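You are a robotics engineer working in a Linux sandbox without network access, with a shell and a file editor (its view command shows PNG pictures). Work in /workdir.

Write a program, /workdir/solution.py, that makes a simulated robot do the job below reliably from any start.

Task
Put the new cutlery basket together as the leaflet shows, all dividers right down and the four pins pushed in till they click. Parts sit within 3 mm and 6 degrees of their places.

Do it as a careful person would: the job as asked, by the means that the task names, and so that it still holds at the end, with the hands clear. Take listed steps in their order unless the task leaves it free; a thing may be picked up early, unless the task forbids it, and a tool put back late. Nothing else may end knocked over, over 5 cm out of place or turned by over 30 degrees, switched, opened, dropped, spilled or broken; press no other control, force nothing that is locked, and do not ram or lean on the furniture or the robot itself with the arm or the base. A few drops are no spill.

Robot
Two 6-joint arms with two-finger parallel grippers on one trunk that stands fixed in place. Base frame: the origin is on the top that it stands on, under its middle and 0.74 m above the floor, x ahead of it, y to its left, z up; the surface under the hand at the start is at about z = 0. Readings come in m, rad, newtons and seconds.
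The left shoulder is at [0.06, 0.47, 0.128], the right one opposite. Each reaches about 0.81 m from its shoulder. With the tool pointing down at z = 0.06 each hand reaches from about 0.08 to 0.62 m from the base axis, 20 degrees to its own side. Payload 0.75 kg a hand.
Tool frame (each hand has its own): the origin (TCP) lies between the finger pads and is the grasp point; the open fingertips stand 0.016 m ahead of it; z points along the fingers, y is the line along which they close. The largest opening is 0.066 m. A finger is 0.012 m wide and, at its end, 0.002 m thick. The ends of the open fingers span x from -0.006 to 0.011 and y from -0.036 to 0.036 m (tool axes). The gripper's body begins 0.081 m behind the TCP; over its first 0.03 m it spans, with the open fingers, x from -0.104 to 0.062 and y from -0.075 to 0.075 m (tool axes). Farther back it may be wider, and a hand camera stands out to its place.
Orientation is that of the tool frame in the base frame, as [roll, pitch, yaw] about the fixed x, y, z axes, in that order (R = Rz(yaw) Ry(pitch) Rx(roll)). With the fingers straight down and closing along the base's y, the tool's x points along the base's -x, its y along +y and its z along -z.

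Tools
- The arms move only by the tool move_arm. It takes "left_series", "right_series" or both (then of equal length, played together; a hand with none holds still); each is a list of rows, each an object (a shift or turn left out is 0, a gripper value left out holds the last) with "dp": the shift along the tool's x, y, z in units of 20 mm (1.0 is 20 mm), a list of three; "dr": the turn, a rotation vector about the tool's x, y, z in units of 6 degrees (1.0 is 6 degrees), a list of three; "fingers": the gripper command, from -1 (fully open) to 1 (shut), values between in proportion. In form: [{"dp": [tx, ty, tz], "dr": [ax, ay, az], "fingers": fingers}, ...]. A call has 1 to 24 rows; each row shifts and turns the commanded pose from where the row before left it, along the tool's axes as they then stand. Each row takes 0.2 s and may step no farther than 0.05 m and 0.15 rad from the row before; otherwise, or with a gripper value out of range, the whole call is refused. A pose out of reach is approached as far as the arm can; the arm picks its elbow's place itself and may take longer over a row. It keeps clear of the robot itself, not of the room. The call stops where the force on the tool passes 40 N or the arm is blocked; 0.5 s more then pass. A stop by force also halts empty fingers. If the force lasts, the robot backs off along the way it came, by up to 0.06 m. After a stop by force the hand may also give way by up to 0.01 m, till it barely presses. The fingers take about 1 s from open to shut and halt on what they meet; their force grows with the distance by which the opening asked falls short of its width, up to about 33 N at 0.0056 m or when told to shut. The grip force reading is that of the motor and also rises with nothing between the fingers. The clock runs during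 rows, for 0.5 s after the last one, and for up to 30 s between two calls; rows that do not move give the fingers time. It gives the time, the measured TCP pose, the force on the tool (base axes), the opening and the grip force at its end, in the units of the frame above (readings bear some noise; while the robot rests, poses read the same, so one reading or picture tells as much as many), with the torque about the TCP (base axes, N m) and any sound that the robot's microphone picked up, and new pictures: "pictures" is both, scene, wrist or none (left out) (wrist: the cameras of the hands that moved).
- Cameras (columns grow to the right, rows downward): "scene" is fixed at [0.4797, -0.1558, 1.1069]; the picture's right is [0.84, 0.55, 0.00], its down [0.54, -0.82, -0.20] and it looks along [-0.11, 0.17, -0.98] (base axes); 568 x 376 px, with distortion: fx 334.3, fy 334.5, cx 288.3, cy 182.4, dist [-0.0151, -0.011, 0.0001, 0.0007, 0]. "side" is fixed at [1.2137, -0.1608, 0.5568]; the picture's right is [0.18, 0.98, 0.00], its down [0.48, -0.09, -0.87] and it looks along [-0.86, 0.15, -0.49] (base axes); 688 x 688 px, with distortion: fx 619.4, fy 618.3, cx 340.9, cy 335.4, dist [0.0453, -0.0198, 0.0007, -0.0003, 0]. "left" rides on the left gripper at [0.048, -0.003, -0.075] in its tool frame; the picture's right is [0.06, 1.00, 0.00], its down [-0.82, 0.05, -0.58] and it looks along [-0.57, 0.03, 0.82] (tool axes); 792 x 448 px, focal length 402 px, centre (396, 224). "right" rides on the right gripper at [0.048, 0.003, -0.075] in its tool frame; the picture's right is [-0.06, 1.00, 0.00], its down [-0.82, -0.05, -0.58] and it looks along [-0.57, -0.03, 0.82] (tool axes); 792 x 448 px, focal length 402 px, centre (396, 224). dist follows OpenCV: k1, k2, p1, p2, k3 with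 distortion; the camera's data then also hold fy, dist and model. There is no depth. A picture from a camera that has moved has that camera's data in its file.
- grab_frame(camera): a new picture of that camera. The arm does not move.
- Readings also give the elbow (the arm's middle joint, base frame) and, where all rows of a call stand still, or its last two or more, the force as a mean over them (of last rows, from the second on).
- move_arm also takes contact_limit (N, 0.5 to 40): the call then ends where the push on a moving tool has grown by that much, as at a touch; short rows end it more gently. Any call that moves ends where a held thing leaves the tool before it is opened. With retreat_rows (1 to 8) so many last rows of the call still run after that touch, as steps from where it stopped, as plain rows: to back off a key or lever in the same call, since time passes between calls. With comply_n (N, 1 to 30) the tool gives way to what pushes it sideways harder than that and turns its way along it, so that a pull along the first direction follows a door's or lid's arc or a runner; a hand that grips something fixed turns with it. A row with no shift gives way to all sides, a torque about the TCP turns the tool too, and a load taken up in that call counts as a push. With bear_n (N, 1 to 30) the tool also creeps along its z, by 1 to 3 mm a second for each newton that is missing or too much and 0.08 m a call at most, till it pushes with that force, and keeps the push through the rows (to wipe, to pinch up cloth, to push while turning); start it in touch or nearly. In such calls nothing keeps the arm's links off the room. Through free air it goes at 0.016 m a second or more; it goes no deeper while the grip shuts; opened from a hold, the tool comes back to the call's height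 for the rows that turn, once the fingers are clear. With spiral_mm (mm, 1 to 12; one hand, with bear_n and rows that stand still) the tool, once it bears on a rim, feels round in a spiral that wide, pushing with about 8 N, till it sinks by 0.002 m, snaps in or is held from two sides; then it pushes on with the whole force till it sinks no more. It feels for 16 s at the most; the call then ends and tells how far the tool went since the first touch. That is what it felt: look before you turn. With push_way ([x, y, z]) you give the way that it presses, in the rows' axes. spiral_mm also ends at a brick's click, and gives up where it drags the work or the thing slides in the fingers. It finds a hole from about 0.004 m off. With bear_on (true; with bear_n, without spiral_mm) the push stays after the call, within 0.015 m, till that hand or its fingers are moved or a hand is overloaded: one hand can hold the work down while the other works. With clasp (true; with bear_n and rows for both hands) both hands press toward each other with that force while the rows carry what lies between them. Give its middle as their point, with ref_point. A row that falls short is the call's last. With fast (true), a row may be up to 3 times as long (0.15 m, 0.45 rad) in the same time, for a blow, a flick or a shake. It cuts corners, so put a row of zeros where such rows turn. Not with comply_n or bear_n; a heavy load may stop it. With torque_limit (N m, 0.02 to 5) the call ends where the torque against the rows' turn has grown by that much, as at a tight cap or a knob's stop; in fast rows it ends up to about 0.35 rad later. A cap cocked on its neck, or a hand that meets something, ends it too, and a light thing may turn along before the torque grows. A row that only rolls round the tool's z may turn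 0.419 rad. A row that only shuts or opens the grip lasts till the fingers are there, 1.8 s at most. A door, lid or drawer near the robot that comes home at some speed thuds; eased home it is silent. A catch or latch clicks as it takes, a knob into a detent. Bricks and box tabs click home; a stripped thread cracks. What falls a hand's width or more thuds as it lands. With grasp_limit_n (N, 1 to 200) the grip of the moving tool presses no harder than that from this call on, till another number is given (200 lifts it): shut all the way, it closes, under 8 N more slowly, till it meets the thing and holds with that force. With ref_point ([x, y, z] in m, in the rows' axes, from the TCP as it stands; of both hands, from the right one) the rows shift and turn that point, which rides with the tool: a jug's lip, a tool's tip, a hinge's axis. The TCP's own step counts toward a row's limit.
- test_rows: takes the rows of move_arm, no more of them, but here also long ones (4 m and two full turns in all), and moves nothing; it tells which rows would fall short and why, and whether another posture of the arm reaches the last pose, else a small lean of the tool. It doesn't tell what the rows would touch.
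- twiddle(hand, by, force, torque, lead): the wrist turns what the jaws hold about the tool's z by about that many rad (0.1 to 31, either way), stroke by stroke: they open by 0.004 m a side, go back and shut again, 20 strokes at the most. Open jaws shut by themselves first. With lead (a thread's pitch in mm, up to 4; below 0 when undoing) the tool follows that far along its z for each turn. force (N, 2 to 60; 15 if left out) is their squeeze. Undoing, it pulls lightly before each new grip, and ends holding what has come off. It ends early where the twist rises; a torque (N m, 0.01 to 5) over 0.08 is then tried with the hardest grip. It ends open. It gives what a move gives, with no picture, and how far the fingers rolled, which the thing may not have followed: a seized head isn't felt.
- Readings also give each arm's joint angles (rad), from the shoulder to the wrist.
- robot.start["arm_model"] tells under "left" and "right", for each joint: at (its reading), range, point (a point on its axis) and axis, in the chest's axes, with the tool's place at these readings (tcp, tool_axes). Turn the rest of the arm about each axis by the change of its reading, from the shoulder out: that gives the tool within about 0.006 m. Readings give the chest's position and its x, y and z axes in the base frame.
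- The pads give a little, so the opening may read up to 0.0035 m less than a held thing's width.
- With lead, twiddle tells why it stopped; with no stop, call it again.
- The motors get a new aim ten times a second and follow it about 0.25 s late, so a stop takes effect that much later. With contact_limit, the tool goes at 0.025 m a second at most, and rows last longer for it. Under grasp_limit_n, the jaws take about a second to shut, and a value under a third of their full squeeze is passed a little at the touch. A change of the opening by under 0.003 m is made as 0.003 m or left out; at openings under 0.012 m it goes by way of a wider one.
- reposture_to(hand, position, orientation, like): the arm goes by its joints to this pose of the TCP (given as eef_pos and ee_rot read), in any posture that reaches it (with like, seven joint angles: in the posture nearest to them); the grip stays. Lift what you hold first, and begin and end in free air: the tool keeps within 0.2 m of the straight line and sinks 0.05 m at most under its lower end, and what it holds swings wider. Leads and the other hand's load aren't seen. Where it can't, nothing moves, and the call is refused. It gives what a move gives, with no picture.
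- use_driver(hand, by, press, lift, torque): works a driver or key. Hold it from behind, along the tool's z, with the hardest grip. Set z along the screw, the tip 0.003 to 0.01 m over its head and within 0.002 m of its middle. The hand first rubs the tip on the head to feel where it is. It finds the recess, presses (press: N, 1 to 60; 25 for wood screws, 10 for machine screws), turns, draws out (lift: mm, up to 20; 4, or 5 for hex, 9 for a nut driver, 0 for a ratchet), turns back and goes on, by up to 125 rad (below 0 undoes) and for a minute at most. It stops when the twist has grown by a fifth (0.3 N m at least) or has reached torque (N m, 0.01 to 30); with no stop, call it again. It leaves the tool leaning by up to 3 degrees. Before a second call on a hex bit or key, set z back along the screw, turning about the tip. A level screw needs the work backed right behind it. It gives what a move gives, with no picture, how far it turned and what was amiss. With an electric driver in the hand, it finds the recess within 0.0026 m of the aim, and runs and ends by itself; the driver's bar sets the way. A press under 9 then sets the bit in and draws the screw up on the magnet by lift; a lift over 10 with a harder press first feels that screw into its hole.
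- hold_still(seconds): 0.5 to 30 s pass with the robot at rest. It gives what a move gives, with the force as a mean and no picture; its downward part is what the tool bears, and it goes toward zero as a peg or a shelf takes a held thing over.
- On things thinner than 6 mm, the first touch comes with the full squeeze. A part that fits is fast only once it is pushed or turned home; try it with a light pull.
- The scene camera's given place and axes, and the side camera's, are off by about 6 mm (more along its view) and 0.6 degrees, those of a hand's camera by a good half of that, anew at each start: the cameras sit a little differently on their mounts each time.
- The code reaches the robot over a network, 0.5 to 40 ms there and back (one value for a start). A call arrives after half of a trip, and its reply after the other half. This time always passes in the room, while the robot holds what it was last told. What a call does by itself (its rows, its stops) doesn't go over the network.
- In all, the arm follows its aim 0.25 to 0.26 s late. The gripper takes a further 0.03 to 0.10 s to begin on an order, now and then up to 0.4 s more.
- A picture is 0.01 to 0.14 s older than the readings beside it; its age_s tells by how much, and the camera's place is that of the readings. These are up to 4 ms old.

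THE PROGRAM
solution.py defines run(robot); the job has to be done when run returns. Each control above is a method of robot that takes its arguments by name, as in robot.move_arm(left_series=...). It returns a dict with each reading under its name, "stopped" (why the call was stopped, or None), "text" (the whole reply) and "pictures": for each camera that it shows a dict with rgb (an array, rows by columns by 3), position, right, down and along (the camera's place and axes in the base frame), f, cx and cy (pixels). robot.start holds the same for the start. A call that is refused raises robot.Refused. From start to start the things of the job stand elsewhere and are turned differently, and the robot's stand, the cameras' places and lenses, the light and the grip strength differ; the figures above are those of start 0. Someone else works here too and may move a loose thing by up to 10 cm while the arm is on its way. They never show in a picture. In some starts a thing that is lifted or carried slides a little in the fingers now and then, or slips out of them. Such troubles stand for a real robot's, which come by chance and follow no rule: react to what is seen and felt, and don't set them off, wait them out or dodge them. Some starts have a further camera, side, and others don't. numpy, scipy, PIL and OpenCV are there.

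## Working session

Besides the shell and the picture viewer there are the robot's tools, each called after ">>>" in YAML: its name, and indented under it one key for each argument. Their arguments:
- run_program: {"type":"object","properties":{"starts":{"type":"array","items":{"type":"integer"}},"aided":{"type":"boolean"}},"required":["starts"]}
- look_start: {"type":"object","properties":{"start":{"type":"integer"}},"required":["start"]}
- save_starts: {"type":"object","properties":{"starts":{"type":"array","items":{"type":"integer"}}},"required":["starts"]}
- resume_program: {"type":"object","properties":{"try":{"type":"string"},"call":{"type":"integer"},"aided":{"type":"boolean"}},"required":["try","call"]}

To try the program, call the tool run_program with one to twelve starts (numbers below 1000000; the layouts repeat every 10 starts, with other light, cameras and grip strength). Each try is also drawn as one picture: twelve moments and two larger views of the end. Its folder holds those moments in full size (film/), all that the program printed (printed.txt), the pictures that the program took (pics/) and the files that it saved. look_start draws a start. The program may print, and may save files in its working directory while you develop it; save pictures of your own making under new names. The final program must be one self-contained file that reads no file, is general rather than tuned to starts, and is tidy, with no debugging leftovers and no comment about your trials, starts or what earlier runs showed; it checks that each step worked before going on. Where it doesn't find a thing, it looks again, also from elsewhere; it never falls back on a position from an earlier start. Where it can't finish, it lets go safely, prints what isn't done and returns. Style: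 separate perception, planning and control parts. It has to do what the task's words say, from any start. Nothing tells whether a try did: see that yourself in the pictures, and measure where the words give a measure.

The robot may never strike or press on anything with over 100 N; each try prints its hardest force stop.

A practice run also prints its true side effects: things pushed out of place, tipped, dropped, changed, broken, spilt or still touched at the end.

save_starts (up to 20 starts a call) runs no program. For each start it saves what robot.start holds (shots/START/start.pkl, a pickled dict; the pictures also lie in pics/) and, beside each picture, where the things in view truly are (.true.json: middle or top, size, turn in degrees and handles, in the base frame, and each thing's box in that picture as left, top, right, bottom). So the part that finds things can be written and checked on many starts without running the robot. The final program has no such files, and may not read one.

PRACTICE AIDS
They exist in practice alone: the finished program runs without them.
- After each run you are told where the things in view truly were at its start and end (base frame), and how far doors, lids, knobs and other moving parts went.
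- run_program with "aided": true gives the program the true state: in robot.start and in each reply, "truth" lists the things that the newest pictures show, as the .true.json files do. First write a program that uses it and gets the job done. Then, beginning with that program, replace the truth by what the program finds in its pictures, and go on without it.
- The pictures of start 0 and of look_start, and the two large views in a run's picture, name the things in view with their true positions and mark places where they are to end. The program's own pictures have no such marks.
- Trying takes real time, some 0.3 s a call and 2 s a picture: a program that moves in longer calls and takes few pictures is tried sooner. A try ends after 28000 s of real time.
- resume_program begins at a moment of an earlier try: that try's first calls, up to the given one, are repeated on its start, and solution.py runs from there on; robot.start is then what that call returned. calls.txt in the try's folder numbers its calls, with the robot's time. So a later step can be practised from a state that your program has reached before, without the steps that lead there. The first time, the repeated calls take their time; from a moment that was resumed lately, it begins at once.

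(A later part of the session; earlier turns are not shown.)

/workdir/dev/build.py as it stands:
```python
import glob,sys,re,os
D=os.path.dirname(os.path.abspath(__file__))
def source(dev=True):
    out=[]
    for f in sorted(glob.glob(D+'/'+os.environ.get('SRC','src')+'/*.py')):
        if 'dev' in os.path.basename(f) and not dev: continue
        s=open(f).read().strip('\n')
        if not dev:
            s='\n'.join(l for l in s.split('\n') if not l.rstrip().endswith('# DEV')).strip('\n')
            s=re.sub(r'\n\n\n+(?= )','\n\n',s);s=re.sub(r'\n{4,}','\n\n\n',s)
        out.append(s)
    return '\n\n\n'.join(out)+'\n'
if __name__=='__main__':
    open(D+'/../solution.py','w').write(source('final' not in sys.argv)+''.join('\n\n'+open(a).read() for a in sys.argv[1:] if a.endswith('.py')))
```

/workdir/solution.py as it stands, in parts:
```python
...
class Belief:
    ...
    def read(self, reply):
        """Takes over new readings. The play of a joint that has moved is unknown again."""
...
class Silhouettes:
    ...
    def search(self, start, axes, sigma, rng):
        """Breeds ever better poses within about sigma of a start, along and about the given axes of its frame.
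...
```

```bash
cd /workdir && grep -E "TROUBLE|short divider (left|right)|gripped|examined|seated|handover" runs/030_start131/notes.txt | cut -c1-170; cat dev/src/22_view.py dev/src/26_search.py
```

```text
0 short divider right (-394,-25,36|90) -> [-66.5   0. ] tilt 15 (4, 26, array([-26.,   0.,  19.,   0., 165.,   0.]))
13   gripped 3.2 [ 0.6 -0.2 -0.1  0.3  0.4  0.3]
22   examined True [ 0.4  0.1 -0.4  0.4  0.3 -0.2]
42   seated [ 1.3 -0.2  0.  -0.7  0.1  0. ]
51   gripped 16.8 [-1.2 -1.1  0.2  0.8  0.   1. ]
TINTS = {"blue": (-1, 0, 1), "yellow": (-1.2, 2.2, -1), "green": (-0.6, 1.2, -0.6), "red": (1, -1.6, 0.6)}


def tint(rgb, colour):
    """How strongly white-balanced pixels lean to a colour; wood and grey give about 0, the kit's parts over 0.15."""
    total = rgb.sum(-1) + 25
    if colour in ("grey", "white"):
        return (0.3 - np.ptp(rgb, axis=-1) / total * 1.2) * ramp(total, 90, 150)
    if colour == "red":
        return rgb @ np.float32(TINTS[colour]) / total * (rgb[..., 0] > rgb[..., 2]) - 0.03
    return rgb @ np.float32(TINTS[colour]) / total


def colour_share(rgb, colour):
    """How surely white-balanced pixels have a colour, from 0 to 1."""
    red, green, blue = np.moveaxis(rgb / (rgb.sum(-1, keepdims=True) + 25), -1, 0)
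    if colour == "wood":
        return ramp(red - blue, 0.08, 0.14) * ramp(red - green, 0.28, 0.2) * ramp(red - green, 0, 0.04)
    if colour == "white":
        return ramp(rgb.min(-1) / np.percentile(rgb.min(-1), 99), 0.3, 0.9)
    if colour == "yellow":
        return ramp(tint(rgb, colour), 0.06, 0.12) * (red > green)
    return ramp(tint(rgb, colour), *{"blue": (0.12, 0.22), "green": (0.08, 0.16)}.get(colour, (0.12, 0.2)))


class View:
    """One picture, white-balanced, with its camera's pose and a mask of what the robot's arms hide."""

    def __init__(self, picture, hand=None):
        self.hand, self.frame = hand, read_camera(picture)
        self.focus, self.centre = picture["f"], np.array([picture["cx"], picture["cy"]])
        rgb = np.asarray(picture["rgb"], np.float32)
        if picture.get("dist") is not None:
            lens, plain = ([[self.focus, 0, self.centre[0]], [0, fy, self.centre[1]], [0, 0, 1]]
                           for fy in (picture.get("fy", self.focus), self.focus))
            rgb = cv2.undistort(rgb, np.array(lens), np.array(picture["dist"], float), None, np.array(plain))
        pixels = rgb[::4, ::4].reshape(-1, 3)
        neutral = pixels[(np.ptp(pixels, axis=1) < 0.25 * pixels.max(1)) & (pixels.max(1) > 45)]
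        if len(neutral) > 200:
            rgb = rgb / np.median(neutral / neutral.mean(1, keepdims=True), axis=0)
        self.rgb = cv2.GaussianBlur(rgb.astype(np.float32), (0, 0), 0.6)
        self.free = np.ones(rgb.shape[:2], np.uint8)
        self._spots = None

    def pixels(self, points):
        """Where points in the camera's frame lie in the picture."""
        return points[..., :2] / np.maximum(points[..., 2:], 1) * self.focus + self.centre

    def rays(self, pixels):
        return np.concatenate([(pixels - self.centre) / self.focus, np.ones(pixels.shape[:-1] + (1,))], axis=-1)

    @staticmethod
    def sample(image, pixels):
        pixels = np.clip(pixels, -10, 5000).astype(np.float32)
        if not pixels.size:
            return np.zeros(pixels.shape[:-1] + image.shape[2:])
        if pixels.ndim == 2:
            return View.sample(image, pixels[:, None])[:, 0]
        return cv2.remap(image, pixels[..., 0], pixels[..., 1], cv2.INTER_LINEAR)

    def shows(self, points):
        """Whether points in the camera's frame lie in the picture, clear of the arms."""
        return (points[..., 2] > 20) & (self.sample(self.free, self.pixels(points)) > 0)

    def hide(self, points):
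        """Masks the convex hull of points in the camera's frame."""
        front, behind = points[points[:, 2] >= 8], points[points[:, 2] < 8]
        if len(front) < 3:
            return
        share = (front[:, None, 2:] - 8) / (front[:, None, 2:] - behind[:, 2:])
        cut = (front[:, None] + share * (behind - front[:, None])).reshape(-1, 3)
        hull = cv2.convexHull(np.round(self.pixels(np.vstack([front, cut]))).astype(np.int32))
        cv2.fillConvexPoly(self.free, hull, 0)

    def mask_arms(self, belief):
        to_camera = inv(self.frame)
        self.free[:] = 1
        for hand in HANDS:
            tool = to_camera @ belief.pose(hand)
            for piece in finger_hulls(belief.gap[hand]):
                self.hide(carry(tool, piece))
            if hand != self.hand:
                for piece in GRIPPER_HULLS:
                    self.hide(carry(tool, piece))
                joints = carry(to_camera, belief.links[hand].forward(belief.q[hand])[1])
                cube = block(*[(-35, 35)] * 3)
                for a, b in ((joints[1], joints[2]), (joints[2], joints[4]), (joints[4], carry(tool, -110 * Z))):
                    self.hide(np.vstack([a + cube, b + cube]))
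        self.free = cv2.erode(self.free, np.ones((7, 7), np.uint8), borderValue=0)

    def spots(self):
        """The middles of small dark spots, such as the holes in the basket's floor."""
        if self._spots is None:
            grey = self.rgb.mean(2)
            around = cv2.GaussianBlur(cv2.morphologyEx(grey, cv2.MORPH_CLOSE, np.ones((27, 27), np.uint8)), (0, 0), 2)
            dark = (grey < 0.62 * around) & (around > 30)
            _, _, stats, middles = cv2.connectedComponentsWithStats(dark.astype(np.uint8), connectivity=4)
            width, height, area = stats[:, 2:5].T
            self._spots = middles[(area > 6) & (np.maximum(width, height) < 36) & (area > 0.42 * width * height)]
        return self._spots


CHOICES = 4


class Clues:
    """Measurements along lines in a picture: for each line a few places where its feature may lie.

    slopes: how a small motion of the part shifts the feature along the line (px);
    offsets, weights: the candidate places and their strengths; is_edge: an outline, not a hole.
    """

    def __init__(self, slopes, offsets, weights, is_edge):
        self.slopes, self.offsets, self.weights, self.is_edge = slopes, offsets, weights, is_edge

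    @staticmethod
    def join(*clues):
        return Clues(*(np.concatenate([getattr(c, name) for c in clues])
                       for name in ("slopes", "offsets", "weights", "is_edge")))

    def agreement(self, motion, sigma):
        """For each line and candidate, how well it agrees with one or many motions of the part."""
        misses = self.offsets - (motion @ self.slopes.T)[..., None]
        return self.weights * np.exp(-0.5 * (misses / sigma) ** 2)

    def weakest(self, agreement):
        """The agreement of the edges that tell a shift along the part's x or y, whichever is less, if there are enough.

        Long edges and a grid of holes agree with a wrong place as well.
        """
        weights = (unit(self.slopes[:, :3])[:, :2] ** 2 * self.is_edge[:, None]).T
        return min([(row @ agreement + 5) / (row.sum() + 5) for row in weights if row.sum() > 18], default=1)

    def consensus(self, mean, cov, rng, tries=96):
        """The motion that most lines agree on, and whether it has no close rival.

        Each try walks through lines at random, and each line that it takes narrows its prior.
        """
        usable = np.flatnonzero(self.weights.max(1) > 0.2)
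        if len(usable) == 0:
            return mean, True
        motions, covs, each = np.tile(mean, (tries, 1)), np.tile(cov, (tries, 1, 1)), np.arange(tries)
        for _ in range(20):
            line = rng.choice(usable, tries)
            cross = np.einsum("hab,hb->ha", covs, self.slopes[line])
            variance = (cross * self.slopes[line]).sum(1) + 0.5
            misses = self.offsets[line] - (motions * self.slopes[line]).sum(1)[:, None]
            odds = self.weights[line] * np.exp(-0.5 * misses ** 2 / variance[:, None])
            choice = (odds * rng.random(odds.shape)).argmax(1)
            gain = cross / variance[:, None] * (odds[each, choice] > 0.01)[:, None]
            motions += gain * misses[each, choice][:, None]
            covs -= gain[:, :, None] * cross[:, None]
        surprise = np.einsum("ha,ab,hb->h", motions - mean, np.linalg.pinv(cov, 1e-12), motions - mean)
        votes = np.where(self.is_edge, 1, 40 / max((~self.is_edge).sum(), 40))
        score = self.agreement(motions, 1.0).max(2) @ votes * min(1, 80 / votes.sum()) - 0.3 * surprise
        best = score.argmax()
        elsewhere = (np.abs((motions - motions[best]) @ self.slopes.T) > 3).mean(1) > 0.4
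        return motions[best], not (elsewhere & (score > 0.85 * score[best]) & (surprise < surprise[best] + 12)).any()

    def evidence(self, motion, mean, cov):
        """Refines a motion; gives the information matrix and vector, and each line's agreement."""
        lines = np.arange(len(self.slopes))
        for sigma in (1.5, 1.1, 0.8, 0.8):
            agreement = self.agreement(motion, sigma)
            choice = agreement.argmax(1)
            weight, offset = agreement[lines, choice], self.offsets[lines, choice]
            for group, noise, most in ((self.is_edge, 0.5, 30), (~self.is_edge, 0.3, 40)):
                weight[group] /= noise ** 2 * max(1, weight[group].sum() / most)
            slopes = np.c_[self.slopes, self.is_edge]
            matrix, vector = slopes.T @ (slopes * weight[:, None]), slopes.T @ (weight * offset)
            # All outlines of a part may lie a little too far in or out together.
            common = matrix[:6, 6] / (matrix[6, 6] + 1 / 0.4 ** 2)
            matrix, vector = matrix[:6, :6] - np.outer(common, matrix[6, :6]), vector[:6] - common * vector[6]
            motion = mean + cov @ np.linalg.solve(np.eye(6) + matrix @ cov, vector - matrix @ mean)
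        return matrix, vector, self.agreement(motion, 1.2).max(1)


def line_slopes(view, frame, points, normals):
    """How far a small motion of a part shifts its points along lines in the picture."""
    seen = carry(frame, points)
    push = np.c_[normals, -(normals * seen[:, :2]).sum(1) / seen[:, 2]] * (view.focus / seen[:, 2:]) @ frame[:3, :3]
    return np.c_[push, np.cross(points, push)]


def outline(view, part, frame, scene):
    """The edge points of a part that should show: points, pixels, outward directions, and which are creases.

    frame is the part's pose in the camera's frame, scene all solids in that frame. A crease is an
    edge of a top face that is seen against the part's own colour.
    """
    shape = part.shape
    to_eye = unit(inv(frame)[:3, 3] - shape.points)
    facing_a, facing_b = (to_eye * shape.face_a).sum(1), (to_eye * shape.face_b).sum(1)
    on_top = (shape.face_a[:, 2] * shape.points[:, 2] > shape.half[2] - 0.5) & (facing_a > 0.2) & (shape is not PIN)
    chosen = (facing_a * facing_b < 0) | on_top
    if shape is BASKET:
        chosen &= shape.points[:, 2] > WALL_TOP / 2
    if shape is PIN and part.parent is None and (view.frame @ frame)[2, 2] > 0.8:
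        chosen &= shape.points[:, 2] > -8  # the rest stands in its holder
    if shape in DIVIDERS and isinstance(part.parent, Part):
        chosen &= np.abs(shape.points[:, 0]) < shape.half[0] - 7  # the ends stand in the guides
    chosen &= view.shows(carry(frame, shape.points))
    points, on_top = shape.points[chosen], on_top[chosen]
    if not len(points):
        return points, np.zeros((0, 2)), np.zeros((0, 2)), on_top
    outward = shape.face_b[chosen] + shape.face_a[chosen] * ~on_top[:, None]
    seen = carry(frame, points)
    pixels = view.pixels(seen)
    along = view.pixels(carry(frame, points + shape.tangents[chosen])) - pixels
    normals = unit(along[:, ::-1] * (1, -1))
    across = ((view.pixels(carry(frame, points + outward)) - pixels) * normals).sum(1)
    normals *= np.sign(across)[:, None]
    probes = view.rays(np.vstack([pixels + step * normals for step in (-2.5, 0.5, 3)]))
    (_, depth_edge, depth_out), (owner_in, _, owner_out) = (found.reshape(3, -1) for found in scene.cast(np.zeros(3), probes))
    own = scene.owners.index(part)
    crease = np.array([other.shape.colour for other in scene.owners] + [""])[owner_out] == shape.colour
    good = (owner_in == own) & (np.linalg.norm(along, axis=1) > 0.35 * view.focus / seen[:, 2])
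    good &= (depth_edge > seen[:, 2] - 2) & ((depth_out > seen[:, 2] - 1.5) | (on_top & (owner_out == own)))
    good &= ~crease | (on_top & (np.abs(across) > 0.7))
    return points[good], pixels[good], normals[good], crease[good]


def edge_clues(view, part, frame, scene, cov):
    """Looks for a part's edges on either side of where they are expected."""
    points, pixels, normals, crease = outline(view, part, frame, scene)
    if not len(points):
        return Clues(np.zeros((0, 6)), np.zeros((0, CHOICES)), np.zeros((0, CHOICES)), np.zeros(0, bool))
    slopes = line_slopes(view, frame, points, normals)
    reach = np.minimum(3 + 3 * np.sqrt(np.einsum("na,ab,nb->n", slopes, cov, slopes)), 60)
    steps = np.arange(-np.ceil(reach.max()) - 3, np.ceil(reach.max()) + 3.1, 0.5)
    path = pixels[:, None] + steps[:, None] * normals[:, None]
    profile, free = view.sample(view.rgb, path), view.sample(view.free, path)
    change = np.linalg.norm(profile[:, 7:-3] - profile[:, 3:-7], axis=2)
    before, peak, after = change[:, :-2], change[:, 1:-1], change[:, 2:]
    inner, outer, steps = profile[:, 2:-10], profile[:, 10:-2], steps[6:-6]
    inside, outside = (tint(side, part.shape.colour) for side in (inner, outer))
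    brighter = ramp(inner.sum(2) / (outer.sum(2) + 1), 1, 1.1)
    stands_out = ramp(inside - outside, 0.01, 0.06)
    if part.shape.colour == "white":
        weights = ramp(inside, 0.08, 0.16)
    elif part.shape.colour == "grey":
        weights = ramp(inside, 0.08, 0.16) * np.maximum(np.maximum(stands_out, brighter), 0.4)
    else:
        weights = ramp(inside, 0, 0.06) * np.where(crease[:, None], brighter, np.maximum(stands_out, 0.5 * brighter))
    weights *= ramp(peak / (inner.sum(2) + 30), 0.012, 0.05) * (peak >= 0.6 * cv2.dilate(peak, np.ones((1, 9), np.uint8)))
    weights *= (peak >= before) & (peak > after) & (np.abs(steps) < reach[:, None]) & (free[:, 6:-6] > 0)
    offsets = steps + 0.25 * np.clip((before - after) / (before - 2 * peak + after - 1e-6), -2, 2)
    best = np.argsort(-weights * np.sqrt(peak), axis=1)[:, :CHOICES]
    return Clues(slopes, np.take_along_axis(offsets, best, 1), np.take_along_axis(weights, best, 1),
                 np.ones(len(points), bool))


def open_holes(view, frame, scene):
    """The holes of the basket's floor that should show whole, and large enough to be found."""
    seen = carry(frame, FLOOR_HOLES)
    size = (view.focus * 5 / np.maximum(seen[:, 2], 1)) ** 2 * np.abs(unit(seen) @ frame[:3, 2])
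    holes = FLOOR_HOLES[view.shows(seen) & (size > 14)]
    if not len(holes):
        return holes
    corners = carry(frame, holes[:, None] + 3.5 * np.array([X + Y, X - Y, Y - X, -X - Y]))
    clear = scene.cast(np.zeros(3), corners.reshape(-1, 3))[0].reshape(-1, 4) > 0.995
    return holes[(clear & view.shows(corners)).all(1)]


def hole_clues(view, frame, scene):
    """Pairs the holes in the basket's floor with the nearest dark spots."""
< truncated lines 273-296 >
...np.argsort(-neighbours + 0.01 * np.linalg.norm(cells, axis=1))[:6]:
        grid = cells - cells[seed]
        for radius, slack in ((1.5, 0.3), (2.5, 0.3), (4, 0.15), (6, 0.15), (9, 0.15), (14, 0.15), (22, 0.1), (22, 0.08)):
            whole = np.round(grid)
            member = (np.linalg.norm(grid - whole, axis=1) < slack) & (np.abs(whole).max(1) < radius)
            mapping = cv2.findHomography(spots[member], whole[member])[0] if member.sum() >= 6 else None
            if mapping is None:
                break
            grid = cv2.perspectiveTransform(spots[None], mapping)[0]
        else:
            if member.sum() >= 30 and (best is None or member.sum() > len(best[0])):
                places = (whole[member] + np.round(cells[seed] - (0, 0.5)) + (0, 0.5)) * HOLE_PITCH
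                best = spots[member], np.c_[places, np.full(len(places), FLOOR_TOP)]
    return best
class Plan:
    """A plan view of the table on a square grid, onto which pictures are projected height by height."""

    def __init__(self, centre, reach, step):
        self.step = step
        line = np.arange(-reach, reach + 1, step)
        self.places = np.stack(np.meshgrid(centre[0] + line, centre[1] + line), axis=-1)

    def layer(self, views, maps, height):
        """The mean of the views' maps where they show a height; nearer views count more, the unseen is 0."""
        points = np.dstack([self.places, np.full(self.places.shape[:2], height)])
        total, weights = 0, 1e-7
        for view, image in zip(views, maps):
            seen = carry(inv(view.frame), points)
            weight = view.shows(seen) * (view.focus / np.linalg.norm(seen, axis=2)) ** 2
            total, weights = total + weight * view.sample(image, view.pixels(seen)), weights + weight
        return (total / weights).astype(np.float32)

    def match(self, views, cues, turns):
        """For each cell the best score of a template and the turn that gives it.

        cues: for each cue its map in every view, its points in the template and the weight that they share.
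        """
        size = len(self.places)
        pad = int(max(np.hypot(*points[:, :2].T).max() for _, points, _ in cues) / self.step) + 2
        spots, layers = np.vstack([points[:, :2] for _, points, _ in cues]), []
        for maps, points, weight in cues:
            heights = {z: np.pad(self.layer(views, maps, z) * np.float32(weight / len(points)), pad)
                       for z in np.unique(points[:, 2])}
            layers += [heights[z] for z in points[:, 2]]
        best, best_turn = np.full((size, size), -np.inf, np.float32), np.zeros((size, size))
        for turn in turns:
            cells = np.round(spots @ rot(turn * Z)[:2, :2].T / self.step).astype(int) + pad
            score = sum(layer[row:row + size, column:column + size] for (column, row), layer in zip(cells, layers))
            best_turn[score > best] = turn
            best = np.maximum(best, score)
        return best, best_turn

    def peaks(self, views, cues, turns, count=1, apart=0):
        """The best places of a template, as (score, pose on the table); apart spans the room that each takes."""
        score, turn = self.match(views, cues, turns)
        found = []
        for _ in range(count):
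            cell = np.unravel_index(score.argmax(), score.shape)
            frame = pose(np.r_[self.places[cell], 0], turn[cell] * Z)
            found.append((float(score[cell]), frame))
            score[(np.abs((self.places - self.places[cell]) @ frame[:2, :2]) < apart).all(-1)] = -np.inf
        return found


def circle(radius, heights, count=8):
    angles = np.arange(count) * 2 * np.pi / count
    return np.array([(radius * np.cos(a), radius * np.sin(a), z) for a in angles for z in heights])


def rectangle(x, y, heights, count=7):
    line = np.linspace(-1, 1, count)
    return np.vstack([block((-x, x), y * line, heights), block(x * line, (-y, y), heights)])


def find_basket(views):
    """The basket's rough pose: a grey patch of its size on the wooden board. None if there is none."""
    board = [cv2.blur(2 * np.max([colour_share(view.rgb, colour) for colour in ("wood", *TINTS)], axis=0) - 1, (3, 3))
             for view in views]
    cues = [(board, block(np.linspace(-125, 125, 6), np.linspace(-95, 95, 5), [BOARD_TOP + 30]), -0.25),
            (board, rectangle(128, 98, [BOARD_TOP + WALL_TOP]), -0.25), (board, rectangle(160, 128, [BOARD_TOP]), 0.5)]
    _, frame = Plan((400, 0), 560, 10).peaks(views, cues, np.arange(0, 180, 6) * DEG)[0]
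    turns = heading(frame[:, 0]) + np.arange(-8, 9, 2) * DEG
    score, frame = Plan(frame[:2, 3], 240, 3).peaks(views, cues, turns)[0]
    note("basket", round(score, 2))  # DEV
    return raised(frame, BOARD_TOP) if score > 0.45 else None


def find_leaflet(views, basket):
    """The pose of the leaflet, a bright printed sheet that faces a long side of the basket, or None."""
    paper, ink, edges = [], [], []
    for view in views:
        grey = np.log(view.rgb.mean(2) + 10)
        warmth = (view.rgb[..., 0] - view.rgb[..., 2]) / (view.rgb.sum(2) + 25)
        cream = ramp(warmth, 0.005, 0.03) * ramp(warmth, 0.11, 0.07)
        paper.append(cv2.GaussianBlur(0.5 * cream + np.clip(grey - np.median(grey), -0.3, 0.5), (0, 0), 1))
        ink.append(cv2.blur(ramp(cv2.morphologyEx(grey, cv2.MORPH_BLACKHAT, np.ones((25, 25), np.uint8)), 0.3, 0.8),
                            (9, 9)))
        features = cv2.GaussianBlur(np.dstack([grey, 8 * warmth]), (0, 0), 0.8)
        slope = np.sqrt(sum(np.sum(change ** 2, axis=2) for change in np.gradient(features, axis=(0, 1))))
        edges.append(cv2.GaussianBlur(ramp(slope, 0.015, 0.05), (0, 0), 0.7))

    def sheet(margin):
        edge = rectangle(LEAFLET.half[0] + margin, LEAFLET.half[2] / 2 + margin, [0], 9)
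        return np.round(carry(LEAFLET_LEAN, edge[:, [0, 2, 1]] + LEAFLET.half[2] / 2 * Z))

    cues = [(paper, sheet(-8), 1), (paper, sheet(12), -0.8), (ink, sheet(-60), 0.6), (ink, sheet(-10), -0.3),
            (edges, sheet(0), 0.6), (edges, sheet(12), -0.4)]
    trials = []
    for side in (0, np.pi):
        facing = basket @ pose(turn=side * Z)
        turns = heading(facing[:, 0]) + np.arange(-36, 37, 4) * DEG
        trials += Plan(carry(facing, 330 * Y), 440, 8).peaks(views, cues, turns)
    frame = max(trials, key=first)[1]
    score, frame = Plan(frame[:2, 3], 300, 3).peaks(views, cues, heading(frame[:, 0]) + np.arange(-5, 6) * DEG)[0]
    note("leaflet", round(score, 2), [round(t[0], 2) for t in trials])  # DEV
    return frame @ LEAFLET_LEAN if score > 0.55 else None


def find_posts(view):
    """Likely poses of upright posts in a near view: a dark bore in a bright, even ring. The likeliest first."""
    eye, rays = view.frame[:3, 3], view.rays(view.spots()) @ view.frame[:3, :3].T
    rays = rays[rays[:, 2] < -0.35]
    tops = eye + rays * (BOARD_TOP / 2 + 2 * POST.half[2] - eye[2]) / rays[:, 2:]
    if not len(tops):
        return []
    bore, ring, beyond = (view.sample(view.rgb.min(2), view.pixels(carry(inv(view.frame), tops[:, None] + circle(r, [0], 12))))
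                          for r in (2.5, 6.8, 12))
    scores = (2 * ring.min(1) - bore.mean(1) - np.median(beyond, axis=1)) / (ring.max(1) + 20)
    scores[(ring.min(1) < 0.7 * ring.max(1)) | (np.linalg.norm(tops - eye, axis=1) > 450)] = 0
    note("posts", [(round(float(scores[k]), 2), where(pose(tops[k]))) for k in np.argsort(-scores)[:6] if scores[k] > 0.45])  # DEV
    return [pose(tops[k] - POST.half[2] * Z) for k in np.argsort(-scores)[:12] if scores[k] > 0.45]


def find_standing(shape, view, centre, reach, count):
    """Likely poses of parts of one kind that stand on the board, the likeliest first."""
    turns, apart, step = np.arange(0, 180, 1.5) * DEG, (2 * shape.half[0], 22), 3
    if shape is POST:
        return find_posts(view) if view.hand else []
    if shape is PIN:
        template = [(circle(6, (78, 86)), 0.6), (block([0], [0], (45, 55, 65)), 0.4), (circle(18, [82]), -0.5)]
        turns, apart, step = [0], 16, 2
    elif shape is RIM:
        template, apart = [(rectangle(*CORNERS[0], (12, 19), 11), 1), (rectangle(*CORNERS[0] - 16, [15]), -0.5)], 100
    else:
        line = np.linspace(-0.95, 0.95, 12) * shape.half[0]
        template = [(block(line, [0], (15, 32, 49)), 1), (block(line, (-12, 12), [49]), -0.5),
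                    (block((shape.half[0] + 10) * np.array([-1, 1]), [0], [40]), -0.2)]
    maps = [colour_share(view.rgb, shape.colour)]
    cues = [(maps, points + BOARD_TOP * Z, weight) for points, weight in template]
    found = Plan(centre, reach + np.hypot(*shape.half[:2]) + 20, step).peaks([view], cues, turns, count, apart)
    note(shape.name, [(round(s, 2), where(f)) for s, f in found if s > 0.2])  # DEV
    return [raised(frame, BOARD_TOP + shape.half[2]) for score, frame in found if score > 0.2]


def find_lying_posts(view, centre):
    """Likely poses of posts that lie on their side near a point, the likeliest first."""
    axis, maps = np.linspace(-0.85, 0.85, 7) * POST.half[2], [colour_share(view.rgb, POST.colour)]
    template = [(block(axis, (-5, 0, 5), [11]), 1), (block(axis, (-14, 14), [9]), -0.7),
                (block((-32, 32), (-5, 5), [9]), -0.3)]
    cues = [(maps, points + BOARD_TOP * Z, weight) for points, weight in template]
    found = Plan(centre, 200, 2).peaks([view], cues, np.arange(0, 180, 5) * DEG, 4, 20)
    note("lying", [(round(s, 2), where(f)) for s, f in found if s > 0.2])  # DEV
    return [frame @ pose((BOARD_TOP + POST.half[0]) * Z, np.pi / 2 * Y) for score, frame in found if score > 0.2]


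class Silhouettes:
    """Seeks the pose in which a part covers the pixels of its colour that no other part explains."""
    CELL = 4

    def __init__(self, views, shape, others):
        self.views, self.shape, self.layers = views, shape, []
        alike = np.array([part.shape.colour == shape.colour or part.shape is LEAFLET for part in others.owners] + [False])
        for view in views:
            size = view.free.shape[::-1]
            grid = np.dstack(np.meshgrid(*(np.arange(0, side, self.CELL) + (self.CELL - 1) / 2 for side in size)))
            depth, owner = others.cast(view.frame[:3, 3], view.rays(grid).reshape(-1, 3) @ view.frame[:3, :3].T)
            depth, taken = (cv2.resize(np.float32(image).reshape(grid.shape[:2]), size, interpolation=cv2.INTER_NEAREST)
                            for image in (np.minimum(depth, 1e4), alike[owner]))
            telling = view.free * (1 - cv2.dilate(taken, np.ones((9, 9))))
            self.layers.append(np.float32(np.dstack([telling * colour_share(view.rgb, shape.colour), telling, depth])))

    def patch(self, centre, reach):
        """Where the largest unexplained patch of the last view lies, if there is one near the table's top."""
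        view, mask = self.views[-1], cv2.morphologyEx(np.uint8(self.layers[-1][..., 0] > 0.5), cv2.MORPH_OPEN, np.ones((3, 3)))
        _, _, stats, middles = cv2.connectedComponentsWithStats(mask)
        rays = view.rays(middles[1:]) @ view.frame[:3, :3].T
        depths = (view.frame[2, 3] - 40) / np.maximum(-rays[:, 2], 1e-3)
        places = view.frame[:3, 3] + depths[:, None] * rays
        areas = stats[1:, 4] * (depths / view.focus) ** 2 * (np.linalg.norm(places - centre, axis=1) < reach)
        return places[areas.argmax()] if areas.max(initial=0) > 2.5 * self.shape.half.max() else None

    def scores(self, turns, places, middle, count, strictness):
        """For many poses near a middle, the area of colour that the part would cover there less that of other colours."""
        points, normals = (values[:count] for values in self.shape.skin)
        total = 0
        for view, layers in zip(self.views, self.layers):
            to_camera = inv(view.frame)
            axes = (to_camera[:3, :3] @ turns.as_matrix()).transpose(0, 2, 1)
            seen = points @ axes + carry(to_camera, places)[:, None]
            usual = np.linalg.norm(middle - view.frame[:3, 3])
            area = np.maximum(-((normals @ axes) * seen).sum(-1), 0) * usual ** 2 / np.maximum(seen[..., 2], 0.7 * usual) ** 3
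            colour, telling, depth = np.moveaxis(view.sample(layers, view.pixels(seen)), -1, 0)
            gain = (colour - strictness * (telling - colour)) * (seen[..., 2] < depth + 4) * (seen[..., 2] > 20)
            total = total + (area * gain).mean(1)
        return total

    def cuts_show(self, frame):
        """How well the places of a divider's cuts are open and those at its other edge are not, from -2 to 2."""
        plane = block(np.arange(-self.shape.half[0], self.shape.half[0]), [0], range(-20, 21, 8))
        cuts, gains = plane[self.shape.gaps(plane) > 1.9], []
        for view, layers in zip(self.views, self.layers):
            to_camera = inv(view.frame) @ frame
            along, across, _ = np.abs(cuts - inv(to_camera)[:3, 3]).T
            seen = carry(to_camera, [cuts * (1, 1, -1), cuts])[:, along < 0.9 * across]
            colour, telling, depth = np.moveaxis(view.sample(layers, view.pixels(seen)), -1, 0)
            gains.append(np.sum((2 * colour - telling) * (seen[..., 2] < depth + 4), axis=1) @ (1, -1) / len(cuts))
        return max(gains, key=abs)

    def search(self, start, axes, sigma, rng):
        """Breeds ever better poses within about sigma of a start, along and about the given axes of its frame.

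        Gives the best score and its pose.
        """
        def poses(genes):
            turns = (Rotation.from_matrix((start @ axes)[:3, :3]) * Rotation.from_euler("xyz", genes[:, 3:])
                     * Rotation.from_matrix(axes[:3, :3].T))
            return turns, carry(start @ axes, genes[:, :3]) - turns.apply(axes[:3, 3])

        genes = np.vstack([np.zeros(6), rng.normal(size=(4000, 6)) * sigma])
        for progress in np.linspace(0, 1, 30):
            genes = np.clip(genes, -3 * sigma, 3 * sigma)
            scores = self.scores(*poses(genes), start[:3, 3], int(120 * 10 ** progress), min(0.2 + 1.5 * progress, 1))
            best = genes[np.argsort(-scores)[:int(60 * 0.15 ** progress)]]
            young = best[rng.integers(0, len(best), int(900 * 0.2 ** progress))]
            step = np.minimum(sigma, spread(40, 30)) * 0.7 * 0.03 ** progress
            genes = np.vstack([best, young + rng.normal(size=young.shape) * step * rng.choice((0, 0.3, 1), young.shape)])
        turns, places = poses(genes[:1])
        return scores.max(), pose(places[0], turns.as_matrix()[0])

    def search_anyhow(self, place, reach, rng):
        """The best pose of a part that stands, leans or lies near a place; one search for each way of leaning."""
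        rolls = np.arange(-20, 21, 10) if self.shape is RIM else np.arange(-10, 191, 10)
        sigma = spread((reach, reach, 30), (5, 15, 180))
        return max((self.search(pose(place, roll * X), pose(turn=-roll * X), sigma, rng) for roll in rolls * DEG), key=first)[1]
```

```bash
cd /workdir && cp -r dev/src dev/old/src_030 && python3 dev/build.py final && cat > dev/lint.py <<'EOF'
import ast,builtins,sys,re,symtable,collections
src=open('/workdir/solution.py').read();tree=ast.parse(src)
print(len(src.split('\n')),'lines',len(src),'chars; longest',max(map(len,src.split('\n'))), 'over 120:',sum(len(l)>120 for l in src.split('\n')))
top=symtable.symtable(src,'s','exec');G={s.get_name() for s in top.get_symbols() if s.is_assigned() or s.is_imported() or s.is_namespace()}
used=collections.Counter(n.id for n in ast.walk(tree) if isinstance(n,ast.Name) and isinstance(n.ctx,ast.Load))
attrs=collections.Counter(n.attr for n in ast.walk(tree) if isinstance(n,ast.Attribute) and isinstance(n.ctx,ast.Load))
def walk(t):
    for s in t.get_symbols():
        if s.is_global() and s.get_name() not in G and not hasattr(builtins,s.get_name()): print('UNDEFINED',t.get_name(),s.get_name())
    for c in t.get_children(): walk(c)
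walk(top)
print('unused globals',[g for g in G if not used[g]])
for f in ast.walk(tree):
    if isinstance(f,ast.FunctionDef):
        st={n.id for n in ast.walk(f) if isinstance(n,ast.Name) and isinstance(n.ctx,ast.Store)}|{a.arg for a in f.args.args}
        ld={n.id for n in ast.walk(f) if isinstance(n,ast.Name) and isinstance(n.ctx,ast.Load)}
        if st-ld-{'_','self'}: print('unused local',f.name,st-ld-{'_','self'})
        if not attrs[f.name] and not used[f.name] and not f.name.startswith('__'): print('unused def',f.name)
    if isinstance(f,ast.ClassDef):
        for a in f.body:
            if isinstance(a,ast.Assign):
                for n in ast.walk(a):
                    if isinstance(n,ast.Name) and isinstance(n.ctx,ast.Store) and not attrs[n.id] and not used[n.id]: print('unused const',f.name,n.id)
print('unused attrs',{n.attr for n in ast.walk(tree) if isinstance(n,ast.Attribute) and isinstance(n.ctx,ast.Store) and not attrs[n.attr]})
print('no doc',[f.name for f in ast.walk(tree) if isinstance(f,(ast.FunctionDef,ast.ClassDef)) and not ast.get_docstring(f) and len(f.body)>4])
print([l for l in src.split('\n') if re.search(r'DEV|note\(|pickle|open\(|truth|print\(',l)])
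EOF
python3 dev/lint.py; awk 'length>120{print NR": "length}' solution.py | tr '\n' ' '
```

```text
2559 lines 135221 chars; longest 135 over 120: 37
unused globals ['run']
unused attrs set()
no doc ['__init__', '__init__', '__init__', '__init__', 'remove_part', '__init__', '__init__', '__init__', '__init__', 'release', 'run', '__init__', 'work', 'measure']
['    def in_open(self, points):', '        return self.in_open(frame[None, :3, 3])[0] and gap > -3 * part.is_astray', '        unseen = np.vstack([unseen[self.planner.in_open(unseen)]]', '                print(f"Trouble: {trouble}.")', '        print("Not in place: " + ", ".join(left) + "." if left else "The basket is put together; all four pins clicked.")']
200: 121 396: 122 760: 126 791: 122 838: 122 905: 121 924: 127 927: 122 934: 125 941: 121 956: 124 976: 121 992: 126 999: 125 1125: 127 1168: 122 1180: 127 1189: 122 1197: 126 1232: 121 1240: 128 1264: 122 1283: 131 1335: 122 1411: 127 1433: 125 1494: 126 1618: 121 1631: 135 1849: 121 1897: 128 1991: 128 2098: 121 2208: 123 2210: 124 2426: 124 2554: 121 
```

```bash
cd /workdir/dev/src && for f in *.py; do case $f in *dev*) continue;; esac; awk -v f=$f 'length>120 && !/# DEV$/{print f":"NR":"$0}' $f; done
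```

```text
10_models.py:108:CLIPS = Shape("clips", "wood", [box((x - 8, x + 8), (y - 3, y + 3), (-25, -9)) for x in (-80, 80) for y in (-6, 6)], 100)
20_belief.py:117:        """The axes in which a part is apt to move, in its own frame: those of the hand that holds it, else level ones."""
22_view.py:214:    (_, depth_edge, depth_out), (owner_in, _, owner_out) = (found.reshape(3, -1) for found in scene.cast(np.zeros(3), probes))
22_view.py:245:    weights *= ramp(peak / (inner.sum(2) + 30), 0.012, 0.05) * (peak >= 0.6 * cv2.dilate(peak, np.ones((1, 9), np.uint8)))
22_view.py:292:        for radius, slack in ((1.5, 0.3), (2.5, 0.3), (4, 0.15), (6, 0.15), (9, 0.15), (14, 0.15), (22, 0.1), (22, 0.08)):
24_tracker.py:54:        """Tries whether a part has moved by about sigma; gives its share if it is surely found, else changes nothing."""
24_tracker.py:75:            return {hand: share for hand, view in latest if not is_seen and (share := self.refit(view, part, sigma))} or shares
24_tracker.py:78:        _, frame = max((silhouettes.search(before, self.belief.axes(part), sigma, self.rng) for _ in range(2)), key=first)
24_tracker.py:85:            self.belief.reset(part, part.parent, inv(self.belief.pose(part.parent)) @ trial, np.minimum(sigma, spread(4, 3)))
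24_tracker.py:93:                               key=lambda option: option[0] + np.mean([option[1][hand] for hand in common or option[1]]))
24_tracker.py:108:        """Gives each part's share of found features by hand. Where most parts seem to have moved, the camera is doubted."""
24_tracker.py:129:                    part.is_checked = share > self.SURE or (part.is_checked and (share > 0.3 or part.parent is not None))
24_tracker.py:146:        built = [(part, self.belief.relative(part, basket)[0]) for part in self.belief.parts if part.parent or part is basket]
24_tracker.py:153:                clues = self.clues(view, basket, trial, Solids([(part, trial @ at) for part, at in built]), np.zeros((6, 6)))
26_search.py:112:    bore, ring, beyond = (view.sample(view.rgb.min(2), view.pixels(carry(inv(view.frame), tops[:, None] + circle(r, [0], 12))))
26_search.py:158:        alike = np.array([part.shape.colour == shape.colour or part.shape is LEAFLET for part in others.owners] + [False])
26_search.py:170:        view, mask = self.views[-1], cv2.morphologyEx(np.uint8(self.layers[-1][..., 0] > 0.5), cv2.MORPH_OPEN, np.ones((3, 3)))
26_search.py:179:        """For many poses near a middle, the area of colour that the part would cover there less that of other colours."""
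26_search.py:187:            area = np.maximum(-((normals @ axes) * seen).sum(-1), 0) * usual ** 2 / np.maximum(seen[..., 2], 0.7 * usual) ** 3
26_search.py:222:            genes = np.vstack([best, young + rng.normal(size=young.shape) * step * rng.choice((0, 0.3, 1), young.shape)])
26_search.py:230:        return max((self.search(pose(place, roll * X), pose(turn=-roll * X), sigma, rng) for roll in rolls * DEG), key=first)[1]
30_plan.py:22:        """Whether the grip may be used on a part at a pose: one that stands on its edge, as in clips, is never tipped."""
30_plan.py:41:    return [grip._replace(hold=grip.hold @ pose(-11.5 * Z)) for grip in pinches(width, 40, [(0, waist * Z, 0)], range(50, 91, 10))]
30_plan.py:93:             pinches(6, 28, [(0, (0, 105, 11), 0), (0, (0, 105, 11), 180), (1, (135, 0, 11), 90), (1, (135, 0, 11), 270)],
30_plan.py:169:        hand, own = slice(-len(self.hand), None), np.vstack([spheres[:len(UPPER_ARM)], np.r_[self.link.shoulder - 60 * Z, 70]])
30_plan.py:191:            way = max(np.linalg.norm((self.link.jacobian(q, self.link.forward(q)[0][:3, 3]) @ (b - a)).reshape(2, 3), axis=1)
30_plan.py:252:                    and (part.shape.is_round or abs(frame[1, 0]) < 0.06) and self.excess(part, seat)[1] < handling.entry - 2):
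30_plan.py:376:        """The grips with which the other hand may take a held divider, to seat it or to pass it back; the best first."""
30_plan.py:389:        hands, own = [sweep(grip.hold, grip.opening) for grip in grips], sweep(self.belief.relative(giver, part)[0], part.grip.opening)
40_control.py:139:            self.call(self.robot.move_arm, **{self.hand + "_series": [{"fingers": 1 - 2 * opening / self.FULL_OPENING}]})
40_control.py:188:                sphere_gaps(sweep, self.planner.body(other)).min() < Room.ARM_MARGIN + 10 or not self.route(hand, postures[0])):
45_scout.py:76:        observer = self.crew.watch([OTHER[hand]], self.belief.corners(part), across=self.belief.pose(part)[:3, 0], distance=260)
45_scout.py:186:        place = Silhouettes([view], shape, self.belief.solids()).patch(self.belief.pose(basket)[:3, 3], self.RANGE + 100)
50_job.py:55:        if not is_seen or (self.part.shape in DIVIDERS and self.scout.basket_shares.get(self.observer, 0) <= Tracker.SEEN):
50_job.py:57:            if not self.scout.see(self.part, (self.observer, self.hand), 1.5 * self.scout.leeway(self.part), in_doubt=True):
50_job.py:281:        hand, tool = self.planner.pressing(basket, carry(frame, (WALL_TOP - 12) * Z) + (CORNERS[0, axis] + 20) * outward, 0)
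50_job.py:413:        print("Not in place: " + ", ".join(left) + "." if left else "The basket is put together; all four pins clicked.")
```

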